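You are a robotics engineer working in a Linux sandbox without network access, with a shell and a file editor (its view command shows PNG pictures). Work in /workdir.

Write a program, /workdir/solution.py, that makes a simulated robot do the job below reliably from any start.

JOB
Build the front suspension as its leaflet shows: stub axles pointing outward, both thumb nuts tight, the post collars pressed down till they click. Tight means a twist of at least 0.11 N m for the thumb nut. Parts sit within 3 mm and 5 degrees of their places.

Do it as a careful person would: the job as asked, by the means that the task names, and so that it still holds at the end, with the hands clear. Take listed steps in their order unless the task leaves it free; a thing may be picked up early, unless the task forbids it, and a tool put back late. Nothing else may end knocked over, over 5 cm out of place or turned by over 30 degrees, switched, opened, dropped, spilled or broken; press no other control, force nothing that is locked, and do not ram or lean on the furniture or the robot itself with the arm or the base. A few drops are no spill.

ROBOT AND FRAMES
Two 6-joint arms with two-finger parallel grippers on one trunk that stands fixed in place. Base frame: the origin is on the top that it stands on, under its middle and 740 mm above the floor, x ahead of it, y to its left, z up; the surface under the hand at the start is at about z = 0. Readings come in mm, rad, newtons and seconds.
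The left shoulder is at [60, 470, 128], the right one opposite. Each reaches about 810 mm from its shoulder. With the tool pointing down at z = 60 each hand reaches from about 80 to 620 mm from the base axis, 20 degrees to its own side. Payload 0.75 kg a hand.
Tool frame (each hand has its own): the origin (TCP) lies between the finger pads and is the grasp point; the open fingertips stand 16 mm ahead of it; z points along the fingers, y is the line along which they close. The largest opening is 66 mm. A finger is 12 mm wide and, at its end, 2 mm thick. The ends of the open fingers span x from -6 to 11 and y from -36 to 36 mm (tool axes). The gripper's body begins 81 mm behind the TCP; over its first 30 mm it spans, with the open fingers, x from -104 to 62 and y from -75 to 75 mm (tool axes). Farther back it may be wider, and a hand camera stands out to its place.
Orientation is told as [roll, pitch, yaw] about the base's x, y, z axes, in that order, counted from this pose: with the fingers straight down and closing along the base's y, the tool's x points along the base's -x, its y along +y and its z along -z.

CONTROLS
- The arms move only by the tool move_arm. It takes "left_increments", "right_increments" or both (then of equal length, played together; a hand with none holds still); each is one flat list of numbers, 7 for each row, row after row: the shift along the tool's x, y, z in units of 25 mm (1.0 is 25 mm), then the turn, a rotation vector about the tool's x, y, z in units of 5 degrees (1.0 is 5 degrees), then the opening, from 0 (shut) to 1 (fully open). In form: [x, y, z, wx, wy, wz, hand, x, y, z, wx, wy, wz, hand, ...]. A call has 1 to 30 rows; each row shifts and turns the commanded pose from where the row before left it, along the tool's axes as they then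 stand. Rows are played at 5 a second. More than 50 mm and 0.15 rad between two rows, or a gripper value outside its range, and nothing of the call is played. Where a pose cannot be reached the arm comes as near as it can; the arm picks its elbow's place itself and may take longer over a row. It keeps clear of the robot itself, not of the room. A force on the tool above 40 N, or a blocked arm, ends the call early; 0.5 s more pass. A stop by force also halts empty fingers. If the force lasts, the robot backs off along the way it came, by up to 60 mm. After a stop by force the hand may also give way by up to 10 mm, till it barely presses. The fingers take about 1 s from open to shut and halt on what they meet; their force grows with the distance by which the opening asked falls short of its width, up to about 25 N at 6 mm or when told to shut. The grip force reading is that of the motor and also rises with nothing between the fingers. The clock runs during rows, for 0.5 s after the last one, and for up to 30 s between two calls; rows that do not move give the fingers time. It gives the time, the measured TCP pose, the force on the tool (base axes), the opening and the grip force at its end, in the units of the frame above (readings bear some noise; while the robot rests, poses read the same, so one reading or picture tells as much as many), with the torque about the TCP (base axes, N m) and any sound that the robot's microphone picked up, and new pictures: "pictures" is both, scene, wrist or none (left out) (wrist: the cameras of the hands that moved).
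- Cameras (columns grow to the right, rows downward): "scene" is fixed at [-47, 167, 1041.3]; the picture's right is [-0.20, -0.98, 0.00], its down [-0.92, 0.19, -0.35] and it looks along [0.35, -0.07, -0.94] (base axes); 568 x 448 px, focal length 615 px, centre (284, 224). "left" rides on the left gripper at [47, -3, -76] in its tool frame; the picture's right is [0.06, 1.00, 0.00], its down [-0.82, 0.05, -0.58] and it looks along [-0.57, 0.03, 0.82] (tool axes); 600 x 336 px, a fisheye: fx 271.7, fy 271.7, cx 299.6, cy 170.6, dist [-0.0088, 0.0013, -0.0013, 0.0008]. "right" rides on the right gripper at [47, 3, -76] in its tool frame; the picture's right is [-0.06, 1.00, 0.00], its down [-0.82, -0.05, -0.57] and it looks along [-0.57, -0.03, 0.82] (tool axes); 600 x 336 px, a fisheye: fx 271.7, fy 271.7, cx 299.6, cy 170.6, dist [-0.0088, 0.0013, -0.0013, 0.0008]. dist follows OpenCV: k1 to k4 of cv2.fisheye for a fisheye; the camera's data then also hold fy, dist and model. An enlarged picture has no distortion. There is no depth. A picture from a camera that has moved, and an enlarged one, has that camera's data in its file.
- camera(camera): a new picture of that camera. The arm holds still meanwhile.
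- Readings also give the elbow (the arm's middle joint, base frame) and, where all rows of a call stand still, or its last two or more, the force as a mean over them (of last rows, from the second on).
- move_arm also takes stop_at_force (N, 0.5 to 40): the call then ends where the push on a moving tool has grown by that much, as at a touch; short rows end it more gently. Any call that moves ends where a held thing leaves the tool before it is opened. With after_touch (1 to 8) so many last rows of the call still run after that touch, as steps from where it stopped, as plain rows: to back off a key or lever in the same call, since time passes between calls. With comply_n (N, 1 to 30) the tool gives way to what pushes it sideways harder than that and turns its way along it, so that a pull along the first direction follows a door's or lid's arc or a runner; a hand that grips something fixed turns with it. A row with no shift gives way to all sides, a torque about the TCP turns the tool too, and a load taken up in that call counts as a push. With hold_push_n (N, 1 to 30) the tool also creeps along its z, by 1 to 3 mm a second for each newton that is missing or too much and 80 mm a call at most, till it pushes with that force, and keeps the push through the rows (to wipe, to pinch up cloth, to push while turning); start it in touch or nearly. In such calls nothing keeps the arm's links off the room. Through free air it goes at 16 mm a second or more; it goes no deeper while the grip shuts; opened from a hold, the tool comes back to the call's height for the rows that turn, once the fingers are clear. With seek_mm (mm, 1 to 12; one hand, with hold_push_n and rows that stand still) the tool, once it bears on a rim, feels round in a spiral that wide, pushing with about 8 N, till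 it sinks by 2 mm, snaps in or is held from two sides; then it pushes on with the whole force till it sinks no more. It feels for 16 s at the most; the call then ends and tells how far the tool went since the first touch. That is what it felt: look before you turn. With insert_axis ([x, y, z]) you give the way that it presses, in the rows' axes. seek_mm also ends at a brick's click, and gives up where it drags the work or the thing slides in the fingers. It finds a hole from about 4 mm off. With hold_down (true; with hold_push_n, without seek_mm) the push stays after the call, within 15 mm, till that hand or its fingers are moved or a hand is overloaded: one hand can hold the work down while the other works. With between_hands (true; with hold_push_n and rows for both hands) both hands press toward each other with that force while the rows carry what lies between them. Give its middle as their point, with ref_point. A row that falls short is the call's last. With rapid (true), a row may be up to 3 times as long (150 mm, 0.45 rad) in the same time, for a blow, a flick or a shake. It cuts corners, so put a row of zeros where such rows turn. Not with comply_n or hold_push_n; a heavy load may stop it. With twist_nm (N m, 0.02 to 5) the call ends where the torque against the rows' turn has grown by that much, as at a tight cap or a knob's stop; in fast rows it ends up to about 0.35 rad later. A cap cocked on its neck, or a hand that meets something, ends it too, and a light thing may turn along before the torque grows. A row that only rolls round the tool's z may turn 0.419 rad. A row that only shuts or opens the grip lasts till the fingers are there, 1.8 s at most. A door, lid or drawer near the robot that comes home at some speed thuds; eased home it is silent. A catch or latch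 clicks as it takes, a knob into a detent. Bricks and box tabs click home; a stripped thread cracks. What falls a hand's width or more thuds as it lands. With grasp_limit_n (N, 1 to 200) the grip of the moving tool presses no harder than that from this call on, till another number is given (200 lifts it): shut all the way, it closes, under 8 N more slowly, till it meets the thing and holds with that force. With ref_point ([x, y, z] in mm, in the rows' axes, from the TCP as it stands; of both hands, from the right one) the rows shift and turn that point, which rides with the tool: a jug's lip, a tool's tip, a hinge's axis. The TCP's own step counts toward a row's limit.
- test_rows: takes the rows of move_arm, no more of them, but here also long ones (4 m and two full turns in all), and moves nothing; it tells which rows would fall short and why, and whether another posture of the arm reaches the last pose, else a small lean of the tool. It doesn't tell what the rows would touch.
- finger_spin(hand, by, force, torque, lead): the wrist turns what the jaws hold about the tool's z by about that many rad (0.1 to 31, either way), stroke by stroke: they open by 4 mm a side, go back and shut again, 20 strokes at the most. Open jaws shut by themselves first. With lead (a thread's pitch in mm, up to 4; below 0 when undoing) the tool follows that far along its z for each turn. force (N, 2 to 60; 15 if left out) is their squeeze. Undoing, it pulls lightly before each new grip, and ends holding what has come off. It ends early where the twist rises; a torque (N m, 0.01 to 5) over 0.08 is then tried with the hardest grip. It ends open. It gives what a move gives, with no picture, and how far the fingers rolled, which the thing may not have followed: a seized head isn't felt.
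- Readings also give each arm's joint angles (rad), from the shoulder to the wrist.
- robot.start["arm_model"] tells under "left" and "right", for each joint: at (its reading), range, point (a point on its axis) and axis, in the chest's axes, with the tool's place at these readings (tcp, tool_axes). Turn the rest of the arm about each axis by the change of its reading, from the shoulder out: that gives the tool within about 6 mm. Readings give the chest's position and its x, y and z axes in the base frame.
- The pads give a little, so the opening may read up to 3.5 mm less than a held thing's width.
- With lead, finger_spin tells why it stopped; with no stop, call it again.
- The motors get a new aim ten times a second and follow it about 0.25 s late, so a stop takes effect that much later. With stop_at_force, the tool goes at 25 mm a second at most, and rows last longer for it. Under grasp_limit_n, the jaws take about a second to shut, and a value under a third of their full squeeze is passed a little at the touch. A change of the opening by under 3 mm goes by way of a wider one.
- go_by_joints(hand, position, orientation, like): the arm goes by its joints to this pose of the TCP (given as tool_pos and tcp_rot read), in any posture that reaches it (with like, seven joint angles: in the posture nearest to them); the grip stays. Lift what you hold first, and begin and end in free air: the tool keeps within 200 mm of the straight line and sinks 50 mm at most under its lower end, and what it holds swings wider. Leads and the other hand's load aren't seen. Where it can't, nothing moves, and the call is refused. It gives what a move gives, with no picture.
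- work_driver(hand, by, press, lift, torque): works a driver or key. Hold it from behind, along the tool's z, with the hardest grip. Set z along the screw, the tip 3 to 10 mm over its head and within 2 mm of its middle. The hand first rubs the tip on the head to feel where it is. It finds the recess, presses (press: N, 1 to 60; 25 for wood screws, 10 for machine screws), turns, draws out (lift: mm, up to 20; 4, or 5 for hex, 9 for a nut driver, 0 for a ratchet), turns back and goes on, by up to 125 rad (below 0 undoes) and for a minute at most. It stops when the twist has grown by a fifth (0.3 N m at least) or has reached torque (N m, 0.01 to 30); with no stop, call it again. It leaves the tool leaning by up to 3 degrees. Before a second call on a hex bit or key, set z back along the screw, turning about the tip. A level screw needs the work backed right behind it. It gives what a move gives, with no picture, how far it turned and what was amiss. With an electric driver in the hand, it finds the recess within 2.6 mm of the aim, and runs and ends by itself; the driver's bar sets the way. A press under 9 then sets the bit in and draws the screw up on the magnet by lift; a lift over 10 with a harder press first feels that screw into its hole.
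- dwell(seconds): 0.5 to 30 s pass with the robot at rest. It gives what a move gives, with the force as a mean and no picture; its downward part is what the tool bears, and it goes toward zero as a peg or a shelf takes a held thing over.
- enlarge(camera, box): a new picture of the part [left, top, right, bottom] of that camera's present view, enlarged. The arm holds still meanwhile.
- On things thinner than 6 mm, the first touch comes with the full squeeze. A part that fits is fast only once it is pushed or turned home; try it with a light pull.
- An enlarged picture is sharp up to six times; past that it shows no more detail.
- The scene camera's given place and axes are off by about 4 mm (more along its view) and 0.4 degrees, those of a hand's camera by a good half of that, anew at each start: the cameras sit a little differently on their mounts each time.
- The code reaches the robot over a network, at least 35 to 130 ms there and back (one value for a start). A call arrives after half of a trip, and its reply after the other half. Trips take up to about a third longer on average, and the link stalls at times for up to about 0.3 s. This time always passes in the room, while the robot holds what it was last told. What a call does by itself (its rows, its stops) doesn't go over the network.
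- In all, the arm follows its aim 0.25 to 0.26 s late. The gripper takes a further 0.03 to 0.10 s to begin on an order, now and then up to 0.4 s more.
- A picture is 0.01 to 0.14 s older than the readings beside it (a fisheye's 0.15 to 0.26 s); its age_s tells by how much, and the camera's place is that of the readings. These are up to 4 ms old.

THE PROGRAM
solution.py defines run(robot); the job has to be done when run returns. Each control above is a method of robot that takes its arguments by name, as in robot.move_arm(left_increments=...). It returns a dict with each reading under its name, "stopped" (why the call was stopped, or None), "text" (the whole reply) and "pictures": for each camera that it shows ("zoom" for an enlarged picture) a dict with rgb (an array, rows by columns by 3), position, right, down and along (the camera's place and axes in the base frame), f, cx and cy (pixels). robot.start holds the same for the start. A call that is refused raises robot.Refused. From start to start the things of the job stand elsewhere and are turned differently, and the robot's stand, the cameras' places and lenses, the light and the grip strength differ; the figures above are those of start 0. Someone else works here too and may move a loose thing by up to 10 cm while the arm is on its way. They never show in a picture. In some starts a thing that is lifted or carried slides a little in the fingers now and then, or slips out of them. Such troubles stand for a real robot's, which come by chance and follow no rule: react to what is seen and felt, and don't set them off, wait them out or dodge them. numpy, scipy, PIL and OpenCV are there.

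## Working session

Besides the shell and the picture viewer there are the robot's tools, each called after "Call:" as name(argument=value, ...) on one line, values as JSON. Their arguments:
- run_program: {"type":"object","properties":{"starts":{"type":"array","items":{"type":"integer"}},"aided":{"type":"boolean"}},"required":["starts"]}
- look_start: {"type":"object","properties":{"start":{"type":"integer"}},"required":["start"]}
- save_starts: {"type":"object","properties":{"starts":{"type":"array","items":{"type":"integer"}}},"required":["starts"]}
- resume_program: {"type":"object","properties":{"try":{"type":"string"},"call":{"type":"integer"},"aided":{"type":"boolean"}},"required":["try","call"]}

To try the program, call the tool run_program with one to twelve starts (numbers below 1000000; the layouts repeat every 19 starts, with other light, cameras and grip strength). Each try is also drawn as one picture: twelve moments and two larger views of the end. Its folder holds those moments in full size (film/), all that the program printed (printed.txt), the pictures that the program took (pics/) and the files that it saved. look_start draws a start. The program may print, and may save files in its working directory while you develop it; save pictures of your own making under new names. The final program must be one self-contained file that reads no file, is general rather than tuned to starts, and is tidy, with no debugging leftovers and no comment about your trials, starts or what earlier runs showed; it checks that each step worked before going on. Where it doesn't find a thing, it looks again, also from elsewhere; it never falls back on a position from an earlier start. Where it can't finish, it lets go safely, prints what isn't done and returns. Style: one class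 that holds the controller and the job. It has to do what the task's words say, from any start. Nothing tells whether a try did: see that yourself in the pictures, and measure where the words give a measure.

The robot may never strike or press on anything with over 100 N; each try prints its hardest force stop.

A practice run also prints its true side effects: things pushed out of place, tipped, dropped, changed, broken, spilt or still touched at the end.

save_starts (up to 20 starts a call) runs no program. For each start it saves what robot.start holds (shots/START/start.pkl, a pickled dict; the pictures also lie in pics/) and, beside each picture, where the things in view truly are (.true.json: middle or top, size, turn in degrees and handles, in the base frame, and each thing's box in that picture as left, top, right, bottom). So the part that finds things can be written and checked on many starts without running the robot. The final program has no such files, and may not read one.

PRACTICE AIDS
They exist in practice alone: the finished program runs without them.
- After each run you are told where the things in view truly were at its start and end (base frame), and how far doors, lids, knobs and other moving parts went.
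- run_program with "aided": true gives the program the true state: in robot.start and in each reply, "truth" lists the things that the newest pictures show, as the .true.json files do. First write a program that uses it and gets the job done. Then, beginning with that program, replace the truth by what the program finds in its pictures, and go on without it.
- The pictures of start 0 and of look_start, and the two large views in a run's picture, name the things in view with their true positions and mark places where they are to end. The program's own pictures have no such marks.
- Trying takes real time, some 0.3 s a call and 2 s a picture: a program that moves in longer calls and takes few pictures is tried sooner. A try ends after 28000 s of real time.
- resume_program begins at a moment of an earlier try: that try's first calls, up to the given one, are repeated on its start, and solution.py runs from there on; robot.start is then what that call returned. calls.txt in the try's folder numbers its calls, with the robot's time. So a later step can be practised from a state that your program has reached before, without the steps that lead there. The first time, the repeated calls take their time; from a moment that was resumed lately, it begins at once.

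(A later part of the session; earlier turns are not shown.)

```bash
cd /workdir && cat src/b_shapes.py src/d_arm.py src/f_find.py
```

```text
# ---------------------------------------------------------------- the hand, the chassis and the parts

OPEN = 66.0
SLACK = 11.0
TIPS = np.array([2.5, 0.0, 16.0])


def finger_shape(side):
    def level(z, x0, x1, y0, y1):
        return box(x0, x1, *sorted((side * y0, side * y1))), z
    return union([loft([level(-44, -22, 26, 5, 25), level(16, -3.5, 8.5, 0, 1.5)], gap=3),
                  loft([level(-81, -22, 26, 5, 25), level(-44, -22, 36, 5, 25)], gap=6)], margin=0.7)


FINGERS = {side: finger_shape(side) for side in (1, -1)}
PALM = union([prism(box(-32, 34, -77, 77), -115, -79, gap=25), prism(box(30, 64, -14, 14), -100, -62, gap=25),
              prism(box(-155, 40, -48, 48), -215, -93, gap=25)])


def fingers_at(tool, width):
    return [(shape, tool @ pose(Y * side * width / 2)) for side, shape in FINGERS.items()]


def chassis_shape():
    solids = [prism(box(-69.6, 50, -61.7, 61.7, 3.6), 0, 4.9),
              prism(box(-66, 36, -32, 32), 4.9, 20.5, weight=0),
              prism(rounded([(-38, -39.8), (40, -39.8), (40, 39.8), (-38, 39.8)], [0, 3.7, 3.7, 0]), 20.5, 23),
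              prism(rounded([(-79.4, -44.2), (-55.9, -55.7), (-35.7, -39.8), (-35.7, 39.8), (-55.9, 55.7),
                             (-79.4, 44.2)], [4.6, 4.6, 0, 0, 4.6, 4.6]), 20.5, 23)]
    for side in (1, -1):
        solids += [pin(-16, 24 * side, 2.47, 22, 79.2, 0.7, 1.0), pin(16, 24 * side, 2.45, 22, 93.1, 0.7, 1.0),
                   pin(-62, 30 * side, 3.29, 22, 77.9, 0.55, 0.8)]
        for x in (-62.5, 43.6):
            solids += [prism(circle(3.0, x, 55.1 * side), 5.0, 5.1, blocks=False, weight=0.4),
                       prism(circle(1.1, x, 55.1 * side, 12), 6.2, 6.3, blocks=False, weight=0.6)]
    return union(solids)


CHASSIS = chassis_shape()
TRUNK = union([prism(circle(52, count=12), -10, 25), prism(circle(42, count=12), 0, 140),
               prism(circle(22, count=12), 0, 900)])
FOOT_RADIUS = 95
FOOT = union([prism(circle(FOOT_RADIUS + 8, count=12), -5, 22), prism(circle(60, count=12), 0, 150)])


def leaflet_shape(margin):
    """A board with a printed frame that leans back from its lower edge, with the space behind it and a margin."""
    slope = pose(rotation=turn(-Y * rad(60)))
    stand = [(box(x + 2 - margin, 175, -207 - 2 * margin, 207 + 2 * margin), z) for x, z in ((0, 0), (150, 260))]
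    return union([prism(box(0, 300, -208, 208), -1, 0, frame=slope, gap=3), loft(stand, gap=50, weight=0),
                  prism(box(9, 291, -199, 199), 0.1, 0.2, frame=slope, gap=3, blocks=False)], margin=6)


LEAFLET, LEAFLET_ZONE = leaflet_shape(0), leaflet_shape(15)


def bar_shape(length, width, radius, span, bore):
    return union([prism(box(-length / 2, length / 2, -width / 2, width / 2, radius), 0, 8, 0.4,
                        [(x, 0, bore) for x in (-span / 2, span / 2)])])


def wishbone_shape(height, kingpin):
    solids = [prism(box(-23, 23, -7, 7, 2), 0, height, 0.4, [(-16, 0, 2.85), (16, 0, 2.85)]),
              prism(box(-8, 8, 51, 65, 3.7), 0, 8, 0.4, [] if kingpin else [(0, 58, 2.5)])]
    solids += [prism(strip((18.85 * side, 3), (3.3 * side, 54), 7.3), 0, 7.9) for side in (1, -1)]
    return union(solids + [pin(0, 58, 2, 7, 45, 0.6, 1)] * kingpin)


def steering_shape(side):
    axle = pose((0, 0, 6.9), turn(-side * np.pi / 2 * X))
    return union([prism(box(-7, 7, -7, 7, 1.9), 0, 14, 0.4, gap=1),
                  prism(circle(3.6), 13, 16.8, 0.4, [(0, 0, 2.3)], gap=1),
                  prism(circle(4.9), 6, 9, frame=axle, gap=1), prism(circle(2.5), 7, 26, 0.3, frame=axle, gap=1),
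                  prism(rounded(strip((3, 0.77 * side), (30, -6 * side), 8), [0, 1.5, 1.5, 0]), 0, 5, 0.4, gap=1),
                  loft([(circle(2.55 * np.cos(a), 26, -5 * side, 12), 9.6 + 2.55 * np.sin(a))
                        for a in rad(np.arange(-75, 76, 25))], weight=0.4)])


def ring_shape(radius, bore, z0, z1, bevel=0.0):
    return union([prism(circle(radius, count=36), z0, z1, bevel, [(0, 0, bore)], gap=1)])


def coil_shape():
    return union([prism(circle(5.8, count=36), 0.7, 11.4, holes=[(0, 0, 4.4)], gap=1, weight=0.6)]
                 + [prism(circle(5.9, count=36), z, z + 1.3, gap=1, blocks=False) for z in (0.65, 3.75, 6.95, 10.05)])


def nut_shape():
    return union([prism(circle(8, count=36), 3, 11, holes=[(0, 0, 2.85)], gap=1),
                  prism(circle(5.5), -3.3, 0, holes=[(0, 0, 2.85)], frame=FLIP, gap=1)])


def foam_shape():
    outline = rounded([(-24.1, 33.8), (-24.1, -33.8), (-4.4, -62), (18.2, -64.3), (18.2, 64.3), (-4.4, 62)],
                      [21.6, 21.6, 17.5, 7.4, 7.4, 17.5])
    return union([prism(outline, 0, 21.8, 0.5, [(0, -30, 3.7), (0, 30, 3.7)], gap=2.5)])


def grasp(across, width, tips, x=0.0, y=0.0, slack=SLACK):
    """Fingers that close by the slack in this direction (degrees) on this width, their tips so high over a spot."""
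    return Record(across=across, width=width, spot=np.array([x, y, tips]), slack=slack)


def kind(name, shape, likeness, grasps, tint=(0, 0), shade=(-9, 9), clarity=0.5, levers=(), reversible=True,
         profile=None):
    """A kind of part that looks the same after a turn by likeness (degrees; 0 if it is round).

    It is fitted with the first of its grasps and turned on its pin by one of the levers. Tint and shade are its colour
    against the table; clarity is the least share of its edges that a picture shows. A reversible part is the same
    upside down; the profile is its shape as it looks from the side.
    """
    middle, radius = cv2.minEnclosingCircle(shape.corners[:, :2].astype(np.float32))
    return Record(name=name, shape=shape, likeness=likeness, grasps=grasps, tint=np.array(tint), shade=shade,
                  clarity=clarity, levers=levers, reversible=reversible, profile=profile or shape,
                  middle=np.r_[middle, 0], radius=radius, height=shape.corners[:, 2].max())


BAR_GRASPS = [grasp(90, 14, 0.8), grasp(0, 46, 0.8)]
RISER = kind("riser block", bar_shape(46, 14, 1.8, 32, 2.9), 180, BAR_GRASPS, (0.2, -0.7))
LOWER = kind("lower wishbone", wishbone_shape(35, True), 360, [grasp(90, 14, 21), grasp(0, 46, 21)], shade=(-9, -0.1),
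             clarity=0.45, reversible=False)
STEERING = {side: kind(f"{name} steering block", steering_shape(side), 360, [grasp(0, 14, 6.5)], (0.75, -0.33),
                       levers=[grasp(90 - 14 * side, 8, 1, 24, -4.5 * side), grasp(0, 5, 2.5, 0, 20 * side)],
                       clarity=0.38, reversible=False)
            for side, name in ((1, "left"), (-1, "right"))}
SPRING = kind("kingpin spring", ring_shape(5.85, 4.4, 0.7, 11.4), 0, [grasp(90, 12, 4)], clarity=0.33,
              profile=coil_shape())
UPPER = kind("upper wishbone", wishbone_shape(8, False), 360, BAR_GRASPS, shade=(-0.25, 9), clarity=0.45)
BRACE = kind("cross brace", bar_shape(66, 16, 5.3, 48, 2.9), 180, [grasp(90, 16, 0.8)], (-0.55, 0.6))
NUT = kind("thumb nut", nut_shape(), 0, [grasp(90, 15, 2.5, -TIPS[0])], (1.1, -0.05), clarity=0.3,
           reversible=False)
FOAM = kind("foam bumper", foam_shape(), 360, [grasp(0, 42, 12, -3, slack=6)], clarity=0.45)
PLATE = kind("bumper plate", bar_shape(84, 20, 7, 60, 3.75), 180, [grasp(90, 20, 0.8)], (0.12, -1.3))
COLLAR = kind("post collar", ring_shape(7.5, 3.75, 0, 10, 0.5), 0, [grasp(90, 14, 2)], (-0.08, -0.85))
KINDS = [RISER, LOWER, *STEERING.values(), SPRING, UPPER, BRACE, NUT, FOAM, PLATE, COLLAR]


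def step_of(kind, position, yaw, entry, base=None):
    """A part's seat, on the chassis or on an earlier step's part, and how high above it the pins end."""
    return Record(kind=kind, seat=pose(position, yaw=rad(yaw)), entry=entry, base=base, part=None)


def leaflet_steps():
    sides = (1, -1)
    steps = [step_of(RISER, (0, 24 * side, 23), 0, 70) for side in sides]
    lowers = {side: step_of(LOWER, (0, 24 * side, 31), 90 - 90 * side, 62) for side in sides}
    steps += lowers.values()
    steps += [step_of(STEERING[side], (0, 58, 8), 90 - 90 * side, 37, lowers[side]) for side in sides]
    steps += [step_of(SPRING, (0, 58, 22), 0, 23, lowers[side]) for side in sides]
    steps += [step_of(UPPER, (0, 0, 35), 0, 27, lowers[side]) for side in sides]
    steps += [step_of(BRACE, (16, 0, 74), 90, 19)] + [step_of(NUT, (16, 24 * side, 82), 0, 11) for side in sides]
    steps += [step_of(FOAM, (-62, 0, 23), 0, 55), step_of(PLATE, (-62, 0, 45), 90, 33)]
    return steps + [step_of(COLLAR, (-62, 30 * side, 53), 0, 25) for side in sides]


def turns_of(kind, gap):
    """The turns about the vertical that leave a part as it looks; for a round one, every gap degrees."""
    return [pose(yaw=yaw) for yaw in rad(np.arange(0, 360, kind.likeness or gap))]


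def attitudes_of(kind):
    """Turns that tip a part every way in which it looks different, some 22 degrees apart."""
    for tilt in rad(np.arange(0, 91 if kind.reversible else 181, 22.5)):
        count = max(1, round(kind.likeness / 22.5 * np.sin(tilt)))
        yield from (turn(tilt * turn(Z * way) @ X) for way in np.arange(count) * rad(kind.likeness) / count)


def tipped(kind, place):
    """By what angle a part at this place is off standing upright."""
    return min(tilt_of(place), np.pi - tilt_of(place) if kind.reversible else np.pi)


def has_hue(kind, tint):
    coloured = norm(tint[..., :2], axis=-1) > 0.22
    return coloured & (unit(tint[..., :2]) @ unit(kind.tint) > 0.86) if kind.tint.any() else ~coloured


def looks_like(kind, tint):
    return has_hue(kind, tint) and kind.shade[0] < tint[2] < kind.shade[1]


def overlap(kind, place, part):
    """Whether a part of this kind at this place would take up the same room as that part."""
    pairs = (kind, place, part.kind, part.place), (part.kind, part.place, kind, place)
    return max((distance(a.shape, here, apply(there, b.shape.cloud)) < 1).mean() for a, here, b, there in pairs) > 0.15


def surround(kind, place, margin):
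    """Points that enclose a part at this place with a margin."""
    return np.concatenate([apply(place, kind.shape.corners) + margin * way for way in (X, -X, Y, -Y)])

# ---------------------------------------------------------------- an arm's geometry

JOINTS = [0, 1, 3, 4, 5, 6]
STRETCHED = rad(26)
PITCHES = rad([-45, -30, -15, 0, 15, 30, 45])
ERROR_SIGMA = np.r_[rad([0.9, 0.2, 0.15, 2.5, 2.5, 2.5]), [2.0] * 3, rad([0.18] * 3), [2.2] * 3, rad([0.25] * 2)]
ERRORS = len(ERROR_SIGMA)
UNKNOWN_SIGMA = np.r_[ERROR_SIGMA, ERROR_SIGMA, 100, 100, 1]


def tool_pose(reply, side):
    return pose(reply[side + "_tool_pos"], Rotation.from_euler("xyz", reply[side + "_tcp_rot"]).as_matrix() @ DOWN)


def arm_of(start, side):
    """An arm as its model tells it. Its error holds joint offsets and shifts of the camera and the foot."""
    model, picture = start["arm_model"][side], start["pictures"][side]
    chest = np.array(start["chest position"])
    home = pose(chest + model["tcp"], Rotation.from_matrix(np.array(model["tool_axes"]).T).as_matrix())
    facing = Rotation.from_matrix(np.array([picture[name] for name in ("right", "down", "along")]).T).as_matrix()
    zero = np.array(model["at"])[JOINTS]
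    limits = np.array(model["range"])[JOINTS] + [0.04, -0.04]
    limits[2, 0] = STRETCHED
    sense = np.sign(home[:3, 2] @ model["axis"][-1])
    axes = np.vstack([unit(np.array(model["axis"])[JOINTS[:5]]), sense * home[:3, 2]])
    points = np.vstack([np.array(model["point"])[JOINTS[:5]] + chest, home[:3, 3]])
    return Record(side=side, sense=sense, zero=zero, home=home, limits=limits, axes=axes, points=points,
                  error=np.zeros(ERRORS), mount=inv(tool_pose(start, side)) @ pose(picture["position"], facing),
                  lens=(picture["f"], np.array([picture["cx"], picture["cy"]]), picture["rgb"].shape[1::-1]),
                  q=zero.copy(), command=zero.copy(), aim=home, opening=1.0, width=OPEN, held=None, grip=None,
                  band=np.array([[-2, 4, 0, -2, -2, -3], [2, 32, 18, 3, 2, 3]]) / 1000)


def chain(arm, q):
    """The tool's pose, and each joint's axis and a point on it."""
    rotation, shift = np.eye(3), np.zeros(3)
    axes, points = np.empty((6, 3)), np.empty((6, 3))
    for k in range(6):
        axes[k], points[k] = rotation @ arm.axes[k], rotation @ arm.points[k] + shift
        rotation = rotation @ turn(arm.axes[k] * (q[k] - arm.zero[k]))
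        shift = points[k] - rotation @ arm.points[k]
    return pose(shift, rotation) @ arm.home, axes, points


def rates(axes, points, at):
    """The shift of a point and the turn for a unit step of each joint."""
    lever = at - points
    return np.vstack([(axes[:, [1, 2, 0]] * lever[:, [2, 0, 1]] - axes[:, [2, 0, 1]] * lever[:, [1, 2, 0]]).T, axes.T])


def miss_of(goal, now):
    return np.concatenate([goal[:3, 3] - now[:3, 3], turn_of(goal[:3, :3] @ now[:3, :3].T)])


def solve(arm, goal, q):
    """The joint angles near q at which the model gives this pose; None if there are none."""
    for _ in range(25):
        tool, axes, points = chain(arm, q)
        step = np.linalg.solve(rates(axes, points, tool[:3, 3]), miss_of(goal, tool))
        q = q + step * min(1.0, 0.5 / (np.abs(step).max() + 1e-12))
        if np.abs(step).max() < 1e-4:
            return q
    return None


def true_foot(arm):
    return shifted(turned(np.eye(4), np.r_[arm.error[15:], 0], arm.points[1]), arm.error[12:15])


def true_tool(arm, q):
    return true_foot(arm) @ chain(arm, q + arm.error[:6])[0]


def true_mount(arm):
    return arm.mount @ twist(arm.error[6:12])


def reach(arm, goal, near=None, strict=True):
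    """The joint readings at which the tool truly has this pose; None where it is out of reach."""
    goal = inv(true_foot(arm)) @ goal
    wrist = goal[:3, 3] - 200 * goal[:3, 2] - arm.points[1]
    if strict and (norm(wrist) > 604 or norm(wrist[:2]) < 130):
        return None
    if near is None:
        waist, elbow = arm.sense * np.arctan2(wrist[1], wrist[0]), 2 * np.arccos(norm(wrist) / 606) + 0.2
        shoulder = np.arctan2(norm(wrist[:2]), wrist[2]) - elbow / 2 - 0.1
        roll = wrap(waist - arm.sense * (yaw_of(goal) + np.pi))
        near = np.array([waist, shoulder, elbow, 0, np.pi - shoulder - elbow, roll])
    q = solve(arm, goal, near)
    if q is None:
        return None if strict else near
    q = wrap(q - arm.error[:6])
    inside = ((q > arm.limits[:, 0]) & (q < arm.limits[:, 1])).all() and q[4] > 0.25
    return q if not strict or inside and elbow_room(q) > 0 else None


def elbow_room(q):
    """How far the upper arm's back stays within the side of the arm's foot, where a wall may stand."""
    back = 20 * np.cos(q[1]) - 320 * np.sin(q[1])
    return FOOT_RADIUS - 3 - back * np.sin(q[0]) - 45 * abs(np.cos(q[0]))


def camera_rates(arm, q):
    """The camera's true pose, and its twist in the base frame for a unit of each of the arm's errors."""
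    tool, axes, points = chain(arm, q + arm.error[:6])
    camera = true_foot(arm) @ tool @ true_mount(arm)
    joints = adjoint(true_foot(arm)) @ rates(axes, points, np.zeros(3))
    return camera, np.hstack([joints, adjoint(camera), adjoint(pose(arm.points[1]))[:, :5]])


def hand_pose(position, yaw, pitch=0.0, roll=0.0):
    """A tool pointing down, turned about the vertical, then about its own y and x."""
    return pose(position, turn(Z * yaw) @ DOWN @ turn(Y * pitch) @ turn(X * roll))


def holds_of(kind, grasps, lean):
    """The ways to hold a part with the tool leaning by so many degrees about the line along which it closes."""
    for rank, way in enumerate(grasps):
        for flip, pitch in product((0, 180)[:1 + (kind.likeness == 360)], rad(sorted({lean, -lean}))):
            tool = hand_pose((0, 0, 0), rad(way.across - 90 + flip), pitch)
            tool = shifted(tool, way.spot + Z * 6 * abs(np.sin(pitch)) - apply(tool, TIPS))
            yield Record(kind=kind, tool=tool, width=way.width, slack=way.slack, cost=2 * rank,
                         clear=Z * (min(kind.height, 36) - way.spot[2] + 4))


def pinches_of(kind, place):
    """The ways to pinch one of a part's solids between two opposite sides, however the part lies."""
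    axes = np.r_[[Z], np.c_[circle(1, count=20)[:10], np.zeros(10)]]
    for axis, side, pitch, (index, solid) in product(axes @ place[:3, :3].T, (1, -1), PITCHES, kind.shape.blocking):
        size = solid.high - solid.low
        if abs(axis[2]) > 0.6 or size.min() < 4.5 or size.max() < 10:
            continue
        down = unit(axis[2] * axis - Z)
        rotation = place[:3, :3].T @ np.c_[np.cross(side * axis, down), side * axis, down] @ turn(Y * pitch)
        facing = np.r_[solid.first, solid.second] @ rotation[:, 1]
        if min((facing > 0.98).mean(), (facing < -0.98).mean()) < 0.028:
            continue
        x, y, z = (solid.point @ rotation).T
        for share, deep in product((0.5, 0.2, 0.8)[:3 if np.ptp(x) > 25 else 1], (5, 7, 11, 14)):
            middle = x.min() + share * np.ptp(x)
            column = np.abs(x - middle) < 5
            tips = z[column].min(initial=np.inf) + deep
            pad, finger = y[column & (z < tips - 2)], y[(np.abs(x - middle) < 7 + 0.3 * (tips - z)) & (z < tips + 3)]
            if len(pad) and 4.5 < np.ptp(pad) < 56 and np.ptp(finger) < np.ptp(pad) + 2.5 and tips < z.max() + 2:
                tool = pose(rotation=rotation) @ pose([middle, (pad.min() + pad.max()) / 2, tips] - TIPS)
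                off = norm(apply(tool, TIPS) - kind.shape.middle)
                yield Record(kind=kind, tool=tool, width=np.ptp(pad), slack=8,
                             clear=-(deep + 12) * (place @ tool)[:3, 2], cost=off / 30 + 12 / deep + 8 / np.ptp(pad),
                             rest=kind.shape.point[kind.shape.owner != index])


def layings_of(hold):
    """The tool's attitudes and heights for setting down a part held so, with their cost, the most upright first."""
    layings = []
    for pitch, roll in product(PITCHES[:-1], rad([0, 18, -18, 35, -35])):
        tool = hand_pose((0, 0, 0), 0, pitch, roll)
        tilt = tipped(hold.kind, tool @ inv(hold.tool))
        part = lowest([(hold.kind.shape, tool @ inv(hold.tool))])
        fall = max(0, part - lowest(fingers_at(tool, hold.width + SLACK)) + 1)
        cost = 6 * tilt + 3 * (tilt > rad(25)) + fall / 3 + abs(pitch) + 2 * abs(roll)
        layings.append((cost, shifted(tool, Z * (fall - part))))
    return sorted(layings, key=lambda laying: laying[0])

    # ------------------------------------------------------------ finding the parts

    def fixtures(self, camera):
        """The chassis with its parts and the furniture, in a camera's frame."""
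        built = [(part.kind.shape, part.place) for part in self.parts if part.fitted]
        return [(shape, inv(camera) @ place) for shape, place in [(CHASSIS, self.chassis), *built, *self.furniture()]]

    def outlooks(self, arm, span, yaw, cells):
        """Joint angles from which to look over the arm's side of the table, and the cells that each shows."""
        focal, centre, _ = arm.lens
        view = Record(f=focal * 0.93, centre=centre - SURVEY_FRAME[:2], size=np.array([240, 240]))
        fingers = fingers_at(inv(true_mount(arm)), OPEN)
        for x, y in product(range(30, 690, 85), range(10, 450, 85)):
            q = self.overlook(arm, np.array([x, y * np.sign(arm.points[1, 1]), 0.0]), span, yaw)
            if q is not None:
                back = inv(true_tool(arm, q) @ true_mount(arm))
                shown = [visible(view, apply(back, cells + [*corner, 0]), fingers) for corner in circle(40, count=5)]
                yield arm, q, np.all(shown, 0) & (norm(apply(back, cells), axis=1) < 1.3 * span)

    def survey(self, kinds, around=None):
        """Looks over the table till no part is missing, and from other sides while one of these kinds is."""
        cells = np.array([(x, y, 0.0) for x, y in product(range(-50, 620, 25), range(-400, 500, 25))])
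        for shape, place in self.fixtures(np.eye(4)):
            cells = cells[distance(shape, place, cells + Z * 3) > 10]
        for span, yaw in ((370, 0.0), (300, 0.8), (300, -0.8)):
            worth = np.exp(-norm(cells - (self.chassis[:3, 3] if around is None else around), axis=1)
                           / (300 if around is None else 60))
            choices = [choice for arm in self.arms for choice in self.outlooks(arm, span, yaw, cells)]
            while any(part.place is None for part in self.parts):
                arm, q, shown = max(choices, key=lambda c: worth @ c[2] / (3 + np.abs(c[1] - c[0].q).max()
                                                                           + (c[0] is not self.active)))
                if np.count_nonzero(worth * shown) < 4:
                    break
                worth[shown] = 0
                self.activate(arm)
                self.travel(arm, q, rest=3, width=OPEN)
                self.take_stock(self.look(arm, frame=SURVEY_FRAME))
            if not any(part.place is None and part.kind is kind for part in self.parts for kind in kinds):
                return

    def take_stock(self, view):
        """Strikes out the parts that are gone from their places in this picture and enters those that are new."""
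        camera = self.camera_of(view)
        others = view.fingers + self.fixtures(camera)
        groups = patches(view, camera, others)

        def in_view(kind, place):
            return visible(view, apply(inv(camera) @ place, kind.shape.cloud), others).mean() > 0.9

        def strip_off(part):
            own = [hidden_by(part.kind.shape, inv(camera) @ part.place, points, 4) for points in groups]
            groups[:] = [points[~mine] for points, mine in zip(groups, own)]
            return sum(map(np.sum, own))

        for part in self.loose():
            if strip_off(part) < 4 and in_view(part.kind, part.place):
                part.place = None
        while groups := sorted((points for points in groups if len(points) > 10), key=len):
            points = apply(camera, groups.pop())
            middle, radius = cv2.minEnclosingCircle(points[:, :2].astype(np.float32))
            found = [(*self.recognise(view, kind, middle, radius), kind) for kind in KINDS
                     if 0.6 * kind.radius < radius < kind.radius + 0.6 * kind.height + 8]
            quality, place, kind = max(found, key=lambda item: item[0], default=(0, None, None))
            if quality and in_view(kind, place):
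                rivals = [part for part in self.loose() if overlap(kind, place, part)]
                if any(part.quality > quality for part in rivals):
                    continue
                for part in rivals:
                    part.place = None
                for part in [part for part in self.parts if part.kind is kind and part.place is None][:1]:
                    part.place, part.quality, part.clear = place, quality, False
                    strip_off(part)
            elif radius > 25 and not quality:
                self.strays = np.unique(np.r_[self.strays, np.round(points / 10) * 10], axis=0)

    def recognise(self, view, kind, middle, radius):
        """How well a part of this kind, at any turn, explains the edges in this circle on the table, and its place."""
        camera = self.camera_of(view)
        guesses = [pose((*middle, 0), yaw=yaw) @ pose(-kind.middle)
                   for yaw in rad(np.arange(0, kind.likeness or 1, 7.5))]
        fit = hunt(view, camera, kind.shape, guesses, STANDING, 6 + kind.height / 2 + max(0, radius - kind.radius))
        good = fit.quality > kind.clarity and looks_like(kind, tint_of(view, kind.shape, fit.place))
        return fit.quality * good, upright(camera @ fit.place)

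    def loose(self):
        """The parts that are known to lie on the table."""
        return [part for part in self.parts if part.place is not None and not part.fitted
                and all(part is not arm.held for arm in self.arms)]
```

```bash
cd /workdir && cat /tmp/t2.py; ls runs/036_start132; grep -n -i "brace" runs/036_start132/printed.txt | head -30
```

```text
import sys; sys.path.insert(0,'/workdir')
from lib import *
import time
START=pickle.load(open('shots/0/start.pkl','rb'))
def builder(run):
    R=load(run); B=SuspensionBuilder(Record(start=START)); B.arms=list(R.arms.values()); B.chassis=R.chassis; B.leaflets=[(LEAFLET if s else LEAFLET_ZONE,p) for s,p in R.leaf]
    B.note=lambda *a:None; return R,B
seen=set()
for run in sorted(glob.glob('runs/033_*')+glob.glob('runs/029_*')):
    if not os.path.exists(run+'/dump.pkl'): continue
    try: R,B=builder(run)
    except Exception as e: continue
    key=tuple(np.round(B.chassis[:2,3]/50).astype(int))
    if key in seen: continue
    seen.add(key)
    for s,p in zip(B.steps,B.parts): p.place=B.seat_of(s); p.fitted=True; s.part=p
    B.active=B.arms[0]
    for s in B.steps:
        if not s.kind.levers: continue
        out=[]
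        for yaw in (-170,-135,-90,-50,-15,0,15,50,90,135):
            s.part.place=B.seat_of(s)@pose(yaw=rad(yaw))
            m=B.plan_swing(s.part,s.part.place@pose(yaw=-np.clip(rad(yaw),-SWING,SWING)))
            out.append('%s%d:%.1f'%(m.arm.side[0],m.hold.width,m.cost))
        s.part.place=B.seat_of(s)
        print(run[5:],B.chassis[:2,3].round(),s.kind.name[:4],' '.join(out),flush=True)
calls.txt
dump.pkl
film
film.png
log.txt
pics
printed.txt
solution.py
st
1:Not done: the cross brace could not be brought to its seat; still to be fitted: cross brace, thumb nut, thumb nut, foam bumper, bumper plate, post collar, post collar
```

```bash
cd /workdir && grep -n -i "brace\|LOST\|grasp\|stop" runs/036_start132/log.txt | sed -n 1,200p | cut -c1-220 | tail -60; cat runs/036_start132/printed.txt | cut -c1-300 | head -50
```

```text
205:1163 212 c588 v117 STOP move_arm None ["left hand out of reach, approached as far as the arm can: row 1 (row 1: the arm would meet the robot's body; short by 4.0 mm and 0.017 rad)"]
206:1164 212 c589 v117 grasp 27.00 [-29.78  -2.54 -29.59   0.67   0.22  -0.09] 0.10
207:1164 212 c589 v117 LOST LookupError('the fingers have not closed on the cross brace') [ 44.87 -69.67  60.29]
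208:1192 223 c602 v120 located cross brace 0 0.75 (array([ 37.73, -72.79,   3.26]), 2)
209:1192 224 c602 v120 plan cross brace [ 37.73 -72.79   0.  ] left 25.69 42.00 [142.34 104.42]
210:1214 225 c605 v120 STOP move_arm None ["left hand out of reach, approached as far as the arm can: row 1 (row 1: the arm would meet the robot's body; short by 6.0 mm and 0.0 rad)"]
211:1215 225 c608 v121 inspect cross brace 0.71 [-0.65  0.51 -0.36] [-0.56  0.85 -0.28 -0.02  0.2   0.23]
212:1216 225 c609 v121 STOP move_arm None ["left hand out of reach, approached as far as the arm can: row 2 (row 2: the arm would meet the robot's body; short by 12.0 mm and 0.0 rad)"]
213:1217 225 c610 v121 grasp 27.00 [-30.34  -1.92 -29.94   0.4    0.17   0.05] 0.10
214:1217 225 c610 v121 LOST LookupError('the fingers have not closed on the cross brace') [ 44.6  -70.47  60.93]
215:1245 235 c623 v124 located cross brace 0 0.74 (array([ 38.09, -72.81,   3.72]), 2)
216:1245 237 c623 v124 plan cross brace [ 38.09 -72.81   0.  ] left 28.69 42.00 [142.34 104.42]
217:1267 238 c626 v124 STOP move_arm None ["left hand out of reach, approached as far as the arm can: row 1 (row 1: the arm would meet the robot's body; short by 6.0 mm and 0.0 rad)"]
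218:1268 238 c629 v125 inspect cross brace 0.71 [-0.63  0.58 -0.33] [-0.3   0.76 -0.26 -0.03  0.1   0.29]
219:1270 238 c630 v125 STOP move_arm None ["left hand out of reach, approached as far as the arm can: row 1 (row 1: the arm would meet the robot's body; short by 3.0 mm and 0.017 rad)"]
220:1270 238 c631 v125 grasp 27.00 [-28.76  -1.68 -29.17   0.64   0.31  -0.47] 0.00
221:1270 238 c631 v125 LOST LookupError('the fingers have not closed on the cross brace') [ 45.37 -70.57  59.3 ]
222:1299 250 c644 v128 located cross brace 0 0.76 (array([ 37.61, -72.72,   2.83]), 2)
223:1299 251 c644 v128 plan cross brace [ 37.61 -72.72   0.  ] left 31.69 42.00 [142.34 104.42]
224:1322 252 c647 v128 STOP move_arm None ["left hand out of reach, approached as far as the arm can: row 1 (row 1: the arm would meet the robot's body; short by 7.0 mm and 0.0 rad)"]
225:1324 253 c650 v129 inspect cross brace 0.71 [-0.64  0.57 -0.35] [-0.62  0.77 -0.4  -0.04  0.16  0.13]
226:1325 253 c651 v129 STOP move_arm None ["left hand out of reach, approached as far as the arm can: row 2 (row 2: the arm would meet the robot's body; short by 12.0 mm and 0.0 rad)"]
227:1326 253 c652 v129 grasp 27.00 [-30.04  -1.29 -30.08   0.33   0.34  -0.02] 0.20
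228:1326 253 c652 v129 LOST LookupError('the fingers have not closed on the cross brace') [ 45.08 -70.86  60.83]
229:1354 264 c665 v132 located cross brace 0 0.75 (array([ 37.88, -72.76,   3.46]), 2)
230:1354 266 c665 v132 plan cross brace [ 37.88 -72.76   0.  ] left 34.69 42.00 [142.34 104.42]
231:1378 267 c668 v132 STOP move_arm None ["left hand out of reach, approached as far as the arm can: row 1 (row 1: the arm would meet the robot's body; short by 6.0 mm and 0.0 rad)"]
232:1379 268 c671 v133 inspect cross brace 0.70 [-0.64  0.55 -0.34] [-0.35  0.83 -0.4  -0.04  0.09  0.1 ]
233:1380 268 c672 v133 STOP move_arm None ["left hand out of reach, approached as far as the arm can: row 1 (row 1: the arm would meet the robot's body; short by 4.0 mm and 0.0 rad)"]
234:1381 268 c673 v133 grasp 27.00 [-30.81  -2.63 -30.15   0.72   0.27  -0.04] 0.00
235:1381 268 c673 v133 LOST LookupError('the fingers have not closed on the cross brace') [ 44.32 -69.76  61.4 ]
236:1409 279 c686 v136 located cross brace 0 0.76 (array([ 37.65, -72.57,   3.22]), 2)
237:1409 281 c686 v136 plan cross brace [ 37.65 -72.57   0.  ] left 37.69 42.00 [142.34 104.42]
238:1433 282 c689 v136 STOP move_arm None ["left hand out of reach, approached as far as the arm can: row 1 (row 1: the arm would meet the robot's body; short by 8.0 mm and 0.0 rad)"]
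239:1434 282 c692 v137 inspect cross brace 0.70 [-0.64  0.57 -0.35] [-0.4   0.93 -0.36 -0.03  0.12  0.12]
240:1435 283 c693 v137 STOP move_arm None ["left hand out of reach, approached as far as the arm can: row 1 (row 1: the arm would meet the robot's body; short by 3.0 mm and 0.0 rad)"]
241:1436 283 c694 v137 grasp 27.00 [-29.88  -2.54 -30.05   0.6    0.34   0.02] 0.20
242:1436 283 c694 v137 LOST LookupError('the fingers have not closed on the cross brace') [ 44.75 -69.67  60.7 ]
243:1464 294 c707 v140 located cross brace 0 0.75 (array([ 37.9 , -72.89,   3.17]), 2)
244:1464 297 c707 v140 plan cross brace [ 37.9  -72.89   0.  ] left 40.69 42.00 [142.34 104.42]
245:1488 297 c710 v140 STOP move_arm None ["left hand out of reach, approached as far as the arm can: row 1 (row 1: the arm would meet the robot's body; short by 6.0 mm and 0.0 rad)"]
246:1489 298 c713 v141 inspect cross brace 0.69 [-0.64  0.59 -0.35] [-0.7   0.74 -0.55 -0.04  0.13  0.17]
247:1490 298 c714 v141 STOP move_arm None ["left hand out of reach, approached as far as the arm can: row 2 (row 2: the arm would meet the robot's body; short by 12.0 mm and 0.0 rad)"]
248:1491 298 c715 v141 grasp 27.00 [-29.3   -2.43 -29.62   0.46   0.23   0.  ] 0.10
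249:1491 298 c715 v141 LOST LookupError('the fingers have not closed on the cross brace') [ 45.61 -69.78  60.  ]
250:1519 308 c728 v144 located cross brace 0 0.76 (array([ 37.59, -72.47,   2.46]), 2)
251:1519 310 c728 v144 plan cross brace [ 37.59 -72.47   0.  ] left 43.69 42.00 [142.34 104.42]
252:1541 310 c731 v144 STOP move_arm None ["left hand out of reach, approached as far as the arm can: row 1 (row 1: the arm would meet the robot's body; short by 6.0 mm and 0.0 rad)"]
253:1542 311 c734 v145 inspect cross brace 0.70 [-0.64  0.58 -0.35] [-0.65  0.99 -0.42 -0.02  0.15  0.16]
254:1544 311 c735 v145 STOP move_arm None ["left hand out of reach, approached as far as the arm can: row 1 (row 1: the arm would meet the robot's body; short by 4.0 mm and 0.017 rad)"]
255:1545 311 c736 v145 grasp 27.00 [-30.29  -2.51 -29.81   0.62   0.21  -0.22] 0.00
256:1545 311 c736 v145 LOST LookupError('the fingers have not closed on the cross brace') [ 44.56 -69.67  60.8 ]
257:1573 321 c749 v148 located cross brace 0 0.76 (array([ 37.75, -72.65,   3.16]), 2)
258:1573 322 c749 v148 plan cross brace [ 37.75 -72.65   0.  ] left 46.69 42.00 [142.34 104.42]
259:1595 323 c752 v148 STOP move_arm None ["left hand out of reach, approached as far as the arm can: row 1 (row 1: the arm would meet the robot's body; short by 6.0 mm and 0.0 rad)"]
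260:1596 323 c755 v149 inspect cross brace 0.71 [-0.64  0.55 -0.36] [-0.55  0.77 -0.2  -0.02  0.15  0.18]
261:1598 323 c756 v149 STOP move_arm None ["left hand out of reach, approached as far as the arm can: row 1 (row 1: the arm would meet the robot's body; short by 3.0 mm and 0.017 rad)"]
262:1598 323 c757 v149 grasp 27.00 [-29.31  -2.57 -29.32   0.69   0.43  -0.35] 0.10
263:1598 323 c757 v149 LOST LookupError('the fingers have not closed on the cross brace') [ 44.74 -69.57  59.78]
264:1626 335 c770 v152 located cross brace 0 0.75 (array([ 38.1 , -72.84,   3.55]), 2)
Not done: the cross brace could not be brought to its seat; still to be fitted: cross brace, thumb nut, thumb nut, foam bumper, bumper plate, post collar, post collar
wall 2121 cpu 336
```

```bash
cd /workdir && cat dev/hooks.py; cat dev/x_swing.py; cat lib.py
```

```text
import pickle, time, os, glob
np.set_printoptions(precision=2, suppress=True, linewidth=250)
LOG = open('log.txt', 'w')
T0 = time.time()
def say(*a):
    print('%4.0f %3.0f c%d v%d' % (B.reply['time_s'], time.process_time(), B.robot.n, len(B.views) - 1), *['%.2f' % x if isinstance(x, float) else x for x in a], file=LOG, flush=True)
class Counter:
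    def __init__(self, robot): self.r, self.n, self.start, self.Refused = robot, 0, robot.start, robot.Refused
    def __getattr__(self, name):
        def f(**a):
            self.n += 1
            return getattr(self.r, name)(**a)
        return f
class Dev(SuspensionBuilder):
    views = []
    tag = ''
    def note(self, *a): self.save() if a[0] == 'step' else self.report() if a[0] == 'prepared' else say(*a)
    def look(self, arm, points=None, frame=None):
        v = super().look(arm, points, frame)
        v.n = len(self.views)
        self.views.append(dict(side=arm.side, q=v.q, f=v.f, centre=v.centre, width=arm.width, tag=self.tag, error=arm.error.copy(),
                               held=arm.held and arm.held.kind.name, grip=arm.grip, chassis=self.chassis, call=self.robot.n,
                               parts=[(p.kind.name, p.place, p.fitted) for p in self.parts]))
        return v
    def survey(self, kinds, around=None):
        self.tag = 'survey'; super().survey(kinds, around); self.tag = ''; say('surveyed; missing', [p.kind.name for p in self.parts if p.place is None])
    def call(self, control, **a):
        r = super().call(control, **a)
        if r['stopped'] or 'out of reach' in r['text']: say('STOP', control, r['stopped'], [l for l in r['text'].split('\n') if 'reach' in l])
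        snd = [l for l in r['text'].split('\n') if any(w in l.lower() for w in ('sound', 'click', 'thud', 'crack', 'microph', 'heard'))]
        if snd: say('SOUND', snd, {k: v for k, v in r.items() if 'sound' in k})
        return r
    moves = []
    def glide(self, arm, waypoints, **o):
        rec = dict(side=arm.side, q0=arm.q.copy(), c0=arm.command.copy(), band=arm.band.copy(), goal=np.array(waypoints[-1]) if len(waypoints) else None, o=o, n=self.robot.n + 1, tag=self.tag, held=bool(arm.held))
        r = super().glide(arm, waypoints, **o)
        self.moves.append({**rec, 'q1': arm.q.copy(), 'c1': arm.command.copy(), 'F': self.reply[arm.side + '_force'], 'T': self.reply[arm.side + '_torque']})
        return r
    def state(self):
        ix = lambda x, L: next((k for k, y in enumerate(L) if y is x), None)
        return dict(arms=[{**a.__dict__, 'held': ix(a.held, self.parts)} for a in self.arms], chassis=self.chassis, cov=self.covariance, leaf=[(s is LEAFLET, p) for s, p in self.leaflets], strays=self.strays,
                    sight=[(a.side, q, p, w) for a, q, p, w in self.sightings], parts=[{k: v for k, v in p.__dict__.items() if k != 'kind'} for p in self.parts],
                    steps=[ix(s.part, self.parts) for s in self.steps], active=ix(self.active, self.arms))
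    def save(self):
        os.makedirs('st', exist_ok=True); pickle.dump(self.state(), open('st/%d.pkl' % self.robot.n, 'wb')); say('SAVED')
    def restore(self, f):
        d = pickle.load(open(f, 'rb')); self.robot.n = int(os.path.basename(f)[:-4])
        self.arms = [Record(**{'sense': np.sign(a['axes'][0, 2]), **a, 'held': None if a['held'] is None else self.parts[a['held']]}) for a in d['arms']]
        self.chassis, self.covariance = d['chassis'], d['cov']
        self.leaflets = [(LEAFLET if s else LEAFLET_ZONE, p) for s, p in d.get('leaf', [])]; self.strays = d['strays']
        self.sightings = [(self.arms[s == 'right'], q, p, w) for s, q, p, w in d['sight']]
        for p, e in zip(self.parts, d['parts']): p.__dict__.update(e)
        for s, k in zip(self.steps, d['steps']): s.part = None if k is None else self.parts[k]
        self.active = None if d['active'] is None else self.arms[d['active']]
    def dump(self):
        pickle.dump(dict(moves=self.moves, views=self.views, arms=[{k: v for k, v in a.__dict__.items() if k != 'held'} for a in self.arms], chassis=self.chassis, leaf=[(s is LEAFLET, p) for s, p in self.leaflets],
                         sight=[(a.side, q, p, w) for a, q, p, w in self.sightings]), open('dump.pkl', 'wb'))
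    def report(self):
        for arm in self.arms:
            say(arm.side, 'off', np.degrees(arm.error[:6]), 'cam', arm.error[6:9], np.degrees(arm.error[9:12]), 'foot', arm.error[12:15], np.degrees(arm.error[15:]))
        say('chassis', self.chassis[:2, 3], np.degrees(yaw_of(self.chassis)))
        E = np.array([twist_of(inv(self.sighting_rates(a, q)[0]) @ p) for a, q, p, w in self.sightings])
        say('resid', np.sqrt((E ** 2).mean(0)) * [1, 1, 1, 57, 57, 57], 'max', abs(E[:, :3]).max())
def main(robot, body, state=None):
    global B
    if state:
        start = robot.start; robot.start = pickle.load(open('/workdir/shots/0/start.pkl', 'rb'))
    B = Dev(Counter(robot))
    if state:
        B.restore(state); B.reply = robot.start = start
    try:
        body(B)
    except Exception:
        import traceback; print("CRASH", traceback.format_exc().replace("\n", " | ")[-500:]); say("CRASH", traceback.format_exc())
    finally:
        B.dump(); print('wall %.0f cpu %.0f' % (time.time() - T0, time.process_time()))
START = int(os.getcwd().split('start')[-1])
rng = np.random.default_rng(START)
def stage(b, kind, side):
    part = next(p for p in b.parts if p.kind is kind)
    clutter = with_columns(b.clutter(skip=part))
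    picks = [m for m in b.picks_of(part, kind.grasps, LEANS[:3], clutter) if m.cost < 9]
    for k in range(60 * bool(picks)):
        side = -side if k == 30 else side
        yaw = rad(rng.uniform(15, 75)) * side
        way = rng.choice([-1, 1])
        yaw = yaw if way > 0 else np.pi - yaw
        along = (FOAM is kind) * np.pi / 2
        end = np.array([rng.uniform(-3, 3), side * rng.uniform(104, 114), 0])
        place = b.chassis @ pose(end + turn(Z * yaw) @ X * (kind.radius - 12), yaw=yaw + along)
        pts = apply(place, kind.shape.cloud)
        if min(b.freedom(p * [1, 1, 0], b.clutter(skip=part)) for p in pts[::12]) < 7: continue
        best = None
        for m in picks:
            c, tool = b.easiest(m.arm, m.hold, place, m.hold.clear, clutter)
            if best is None or c + m.cost < best[0]: best = c + m.cost, m, tool
        if best[0] == np.inf: continue
        out = b.chassis[:3, :3] @ turn(Z * yaw) @ X * 22 + Y * side * 8
        move = best[1]; arm = move.arm
        if b.strain(arm, move.hold, shifted(best[2], out), move.hold.clear, clutter) == np.inf: continue
        say('STAGE', kind.name, (inv(b.chassis) @ place)[:2, 3], np.degrees(yaw))
        if b.robot is None: return
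        b.activate(arm)
        with suppress(LookupError):
            if b.take(part, move) and b.lift(move):
                place = upright(best[2] @ arm.grip)
                b.travel(arm, b.raised(arm, reach(arm, shifted(place, out) @ inv(arm.grip), strict=False), 15)[-1], rest=2)
                for by in (out + Z * 3, Z * 3, -Z):
                    b.guide(arm, shifted(place, by) @ inv(arm.grip), speed=5, rest=2, free=False)
                part.place = upright(true_tool(arm, arm.q) @ arm.grip)
        b.let_go(arm, 70); part.clear = True
        return
def knock(b, step, by):
    part, yaw = step.part, 0.0
    for target in ([by] if abs(by) <= 45 else [np.sign(by) * 45, by]):
        part.place = b.seat_of(step) @ pose(yaw=yaw)
        move = b.plan_swing(part, b.seat_of(step) @ pose(yaw=rad(target)))
        if move.cost == np.inf: break
        b.activate(move.arm)
        b.travel(move.arm, b.raised(move.arm, reach(move.arm, move.tool), 85)[-1], rest=3, width=40)
        seat = b.sight_drift(move.arm, step) @ b.seat_of(step) @ pose(yaw=rad(target))
        yaw = rad(target) + b.swing(move, part, seat, yaw - rad(target))
    say('KNOCK', part.kind.name, by, np.degrees(yaw))
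    part.place = b.seat_of(step)
def square_up(b, step):
    if b.steps[-1].part and START != 126:
        knock(b, step, rng.choice([-80, -55, -35, -20, 20, 35, 55, 80]))
    SuspensionBuilder.square_up(b, step)
def do(b, step):
    if START != 126 and any(step.kind is k for k in (BRACE if START % 3 else FOAM, PLATE)):
        stage(b, step.kind, 1 if (START + (step.kind is PLATE)) % 2 else -1)
    SuspensionBuilder.do(b, step)
def body(b):
    Dev.square_up, Dev.do = square_up, do
    b.build()
def run(robot): main(robot, body)
import os,glob,pickle,json
os.environ.setdefault('OMP_NUM_THREADS','1')
open('/workdir/tmp/all.py','w').write(_s:=''.join(open(f).read() for f in sorted(glob.glob('/workdir/src/*.py')))); exec(compile(_s,'/workdir/tmp/all.py','exec'))
from PIL import Image
np.set_printoptions(precision=2,suppress=True,linewidth=220)
def loadpic(f):
    d=json.load(open(f.replace('.png','.json')));d['rgb']=np.array(Image.open(f).convert('RGB'));return d
def load(run):
    d=pickle.load(open(run+'/dump.pkl','rb')); R=Record(**d); R.arms={a['side']:Record(**{'held':None,'sense':np.sign(a['axes'][0,2]),**a}) for a in d['arms']}
    R.files=sorted(glob.glob(run+'/pics/*zoom.png'),key=lambda f:int(os.path.basename(f).split('_')[0])); return R
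def getview(R,k):
    p=loadpic(R.files[k]); v=view_of(p); m=R.views[k]; v.rgb=p['rgb']; v.arm=R.arms[m['side']]; v.q=m['q']; v.meta=m
    v.fingers=fingers_at(inv(true_mount(v.arm)),m['width']); v.camera=true_tool(v.arm,v.q)@true_mount(v.arm); return v
def draw(v,items,scale=2):
    im=cv2.resize(v.rgb,None,fx=scale,fy=scale,interpolation=cv2.INTER_CUBIC)
    for k,it in enumerate(items):
        sh,pl=it[:2]; oth=it[2] if len(it)>2 else ()
        seen,px,n,w=trace(v,sh,pl,oth)
        for p,ww in zip((px+0.5)*scale-0.5,w):
            if ww>0.1: cv2.circle(im,(int(round(p[0])),int(round(p[1]))),0 if scale<2 else 1,[(0,255,0),(255,0,255),(0,255,255),(255,255,0)][k%4],-1)
    return im
```

```bash
cd /workdir && grep -n "brace" runs/036_start132/log.txt | head -20 | cut -c1-220; sed -n 95,135p runs/036_start132/log.txt | cut -c1-200; ls runs/036_start132/film
```

```text
155: 795 118 c439 v89 plan cross brace [  53.45 -154.4     0.  ] right 0.00 0.00 None
156: 800 119 c442 v90 inspect cross brace 0.59 [-0.71  0.61 -0.78] [-0.28 -0.26 -0.37  0.01  0.07  0.04]
158: 807 119 c446 v90 LOST LookupError('the fingers have not closed on the cross brace') [  55.47 -154.47   16.22]
160: 824 128 c455 v92 plan cross brace [ 37.6  -72.47   0.  ] left 4.69 42.00 [142.34 104.42]
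162: 841 129 c461 v93 inspect cross brace 0.71 [-0.64  0.57 -0.34] [-0.74  1.22 -0.49 -0.03  0.14  0.05]
165: 843 129 c463 v93 LOST LookupError('the fingers have not closed on the cross brace') [ 45.99 -69.48  58.67]
167: 870 139 c476 v96 plan cross brace [ 37.57 -72.18   0.  ] left 7.69 42.00 [142.34 104.42]
169: 886 140 c482 v97 inspect cross brace 0.69 [-0.63  0.58 -0.33] [-0.51  1.17 -0.32 -0.04  0.12  0.15]
172: 888 141 c484 v97 LOST LookupError('the fingers have not closed on the cross brace') [ 46.29 -69.47  61.  ]
173: 917 152 c497 v100 located cross brace 0 0.74 (array([ 38.  , -72.64,   3.88]), 3)
174: 917 154 c497 v100 plan cross brace [ 38.   -72.64   0.  ] left 10.69 42.00 [142.34 104.42]
176: 942 155 c503 v101 inspect cross brace 0.70 [-0.63  0.57 -0.33] [-0.26  0.9  -0.36 -0.03  0.11  0.23]
179: 944 155 c505 v101 LOST LookupError('the fingers have not closed on the cross brace') [ 45.93 -69.17  60.17]
180: 972 167 c518 v104 located cross brace 0 0.75 (array([ 37.76, -72.6 ,   3.09]), 2)
181: 972 169 c518 v104 plan cross brace [ 37.76 -72.6    0.  ] left 13.69 42.00 [142.34 104.42]
183: 997 170 c524 v105 inspect cross brace 0.69 [-0.61  0.58 -0.33] [-0.59  0.95 -0.6  -0.04  0.14  0.14]
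186:1000 170 c526 v105 LOST LookupError('the fingers have not closed on the cross brace') [ 45.04 -69.77  60.59]
187:1028 181 c539 v108 located cross brace 0 0.75 (array([ 37.73, -72.83,   3.21]), 2)
188:1028 183 c539 v108 plan cross brace [ 37.73 -72.83   0.  ] left 16.69 42.00 [142.34 104.42]
190:1052 184 c545 v109 inspect cross brace 0.69 [-0.65  0.55 -0.33] [-0.61  0.64 -0.27 -0.04  0.07  0.12]
 582  95 c309 v65 check right steering block 0.49 394.36 [ 1.15  0.03 -0.47  1.02  0.    0.07] [0.49 0.49] 0.16
 582  95 c309 v65 SAVED
 582  95 c309 v65 plan kingpin spring [311.12 204.91   0.  ] left 0.00 0.00 None
 591  96 c312 v66 inspect kingpin spring 0.44 [ 0.06 -0.06 -0.25] [-0.25  1.22  0.45 -0.04 -0.11 -3.44]
 597  96 c316 v66 grasp 10.80 [ 0.43  0.15  1.03 -0.08 -0.1   0.23] 32.50
 600  96 c319 v67 grip kingpin spring 0.40 98.75 [-0.27  0.22  0.08  0.08 -0.2  -0.  ] 10.80 0.40 0.28
 609  96 c323 v68 chassis 0.73 351.96 [ 0.15  0.05  0.17  0.02  0.08 -0.03]
 609  96 c323 v68 base 0.49 201.67 [ 0.04 -0.   -0.04 -0.08 -0.3   0.23]
 612  97 c326 v69 grip kingpin spring 0.43 98.75 [-0.   -0.01  0.08  0.02  0.28 -0.  ] 10.80 0.43 0.36
 615  97 c328 v69 engage 0 0 [-0.32  0.03  1.98]
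 617  97 c329 v69 sink 5 [ 0.36 -0.01 -5.41] [0.33, -1.89, 3.88]
 619  97 c330 v69 sink 0 [-0.07  0.42  0.16] [0.95, -1.37, 3.92]
 624  97 c335 v70 check kingpin spring 0.45 84.51 [ 0.   -0.52 -3.59  0.62  0.2  -0.04] [0.18 0.45] 0.14
 631  98 c338 v71 chassis 0.68 851.05 [-0.25  0.21 -0.05  0.04 -0.01  0.03]
 631  98 c338 v71 base 0.61 592.70 [ 0.31  0.18 -0.07 -0.14  0.01 -0.09]
 633 104 c340 v72 check left steering block 0.58 349.24 [-0.14  0.08 -0.05 -1.1   0.56 -0.12] [0.24 0.24] 0.58
 633 104 c340 v72 SAVED
 633 104 c340 v72 plan kingpin spring [161.88 -80.14   0.  ] right 0.00 0.00 None
 646 104 c344 v73 inspect kingpin spring 0.30 [ 0.05 -0.    0.11] [-0.49 -0.22  1.05  0.07 -0.05  5.  ]
 655 104 c350 v73 grasp 10.80 [-0.22  0.3   0.57  0.02  0.15  0.23] 33.30
 658 105 c353 v74 grip kingpin spring 0.42 96.45 [-0.45 -0.04  0.31 -0.27 -3.75 -0.01] 10.80 0.42 0.37
 664 105 c356 v75 chassis 0.54 422.99 [ 0.03  0.39  0.24  0.06 -0.02 -0.07]
 664 105 c356 v75 base 0.35 152.15 [-0.15  0.05 -0.02 -0.08  0.05  0.94]
 666 106 c359 v76 grip kingpin spring 0.43 97.30 [ 0.19  0.03 -0.17 -0.06  0.68 -0.03] 10.80 0.43 0.43
 674 106 c364 v76 engage 0 0 [-0.32  0.5   4.05]
 676 106 c365 v76 sink 5 [-0.26 -0.56 -5.04] [1.01, 2.64, 4.5]
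 678 106 c366 v76 sink 0 [ 0.01 -0.26 -0.03] [1.75, 2.27, 4.4]
 683 106 c371 v77 check kingpin spring 0.40 86.97 [-0.78 -0.2  -0.77  0.41 -0.32  0.73] [0.42 0.4 ] 0.20
 688 107 c374 v78 chassis 0.69 847.63 [ 0.15  0.18 -0.11  0.04  0.08 -0.08]
 688 107 c374 v78 base 0.59 567.51 [-0.58  0.18  0.01 -0.17  0.01 -0.84]
 689 112 c376 v79 check right steering block 0.66 313.51 [-0.27 -0.32 -0.38  0.79  0.28 -0.15] [0.26 0.26] 0.66
 689 112 c376 v79 SAVED
 689 112 c376 v79 plan upper wishbone [211.48 202.76   0.  ] left 0.00 0.00 None
 702 113 c380 v80 inspect upper wishbone 0.54 [ 0.06 -0.04  0.09] [-0.95 -0.27  0.54 -0.17  0.03  0.09]
 710 113 c385 v80 grasp 13.20 [-0.85  0.67  0.63  0.04  0.18  0.15] 33.40
 713 113 c388 v81 grip upper wishbone 0.49 319.89 [ 0.36  0.09 -0.53 -0.14 -0.27 -0.24] 13.20 0.49 0.48
 718 114 c391 v82 chassis 0.80 281.46 [-0.19  0.11  0.38 -0.06 -0.04 -0.04]
 718 114 c391 v82 base 0.47 383.54 [-0.11  0.   -0.07 -0.08  0.15 -0.11]
 721 114 c394 v83 grip upper wishbone 0.48 310.27 [ 0.66 -0.09  3.65 -0.45  2.26  0.71] 13.20 0.48 0.56
 728 114 c399 v83 engage 0 0 [ 0.24 -0.38  3.42  0.24 -0.22  3.41 -0.05 -0.3   3.25]
 730 114 c400 v83 sink 5 [-0.38 -0.53 -2.44 -0.39 -0.67 -2.33 -0.13 -0.61 -2.67] [-0.3, 0.82, 2.09]
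00_0s.png
01_44s.png
02_105s.png
03_167s.png
04_270s.png
05_374s.png
06_576s.png
07_790s.png
08_988s.png
09_1164s.png
10_1446s.png
11_1644s.png
```

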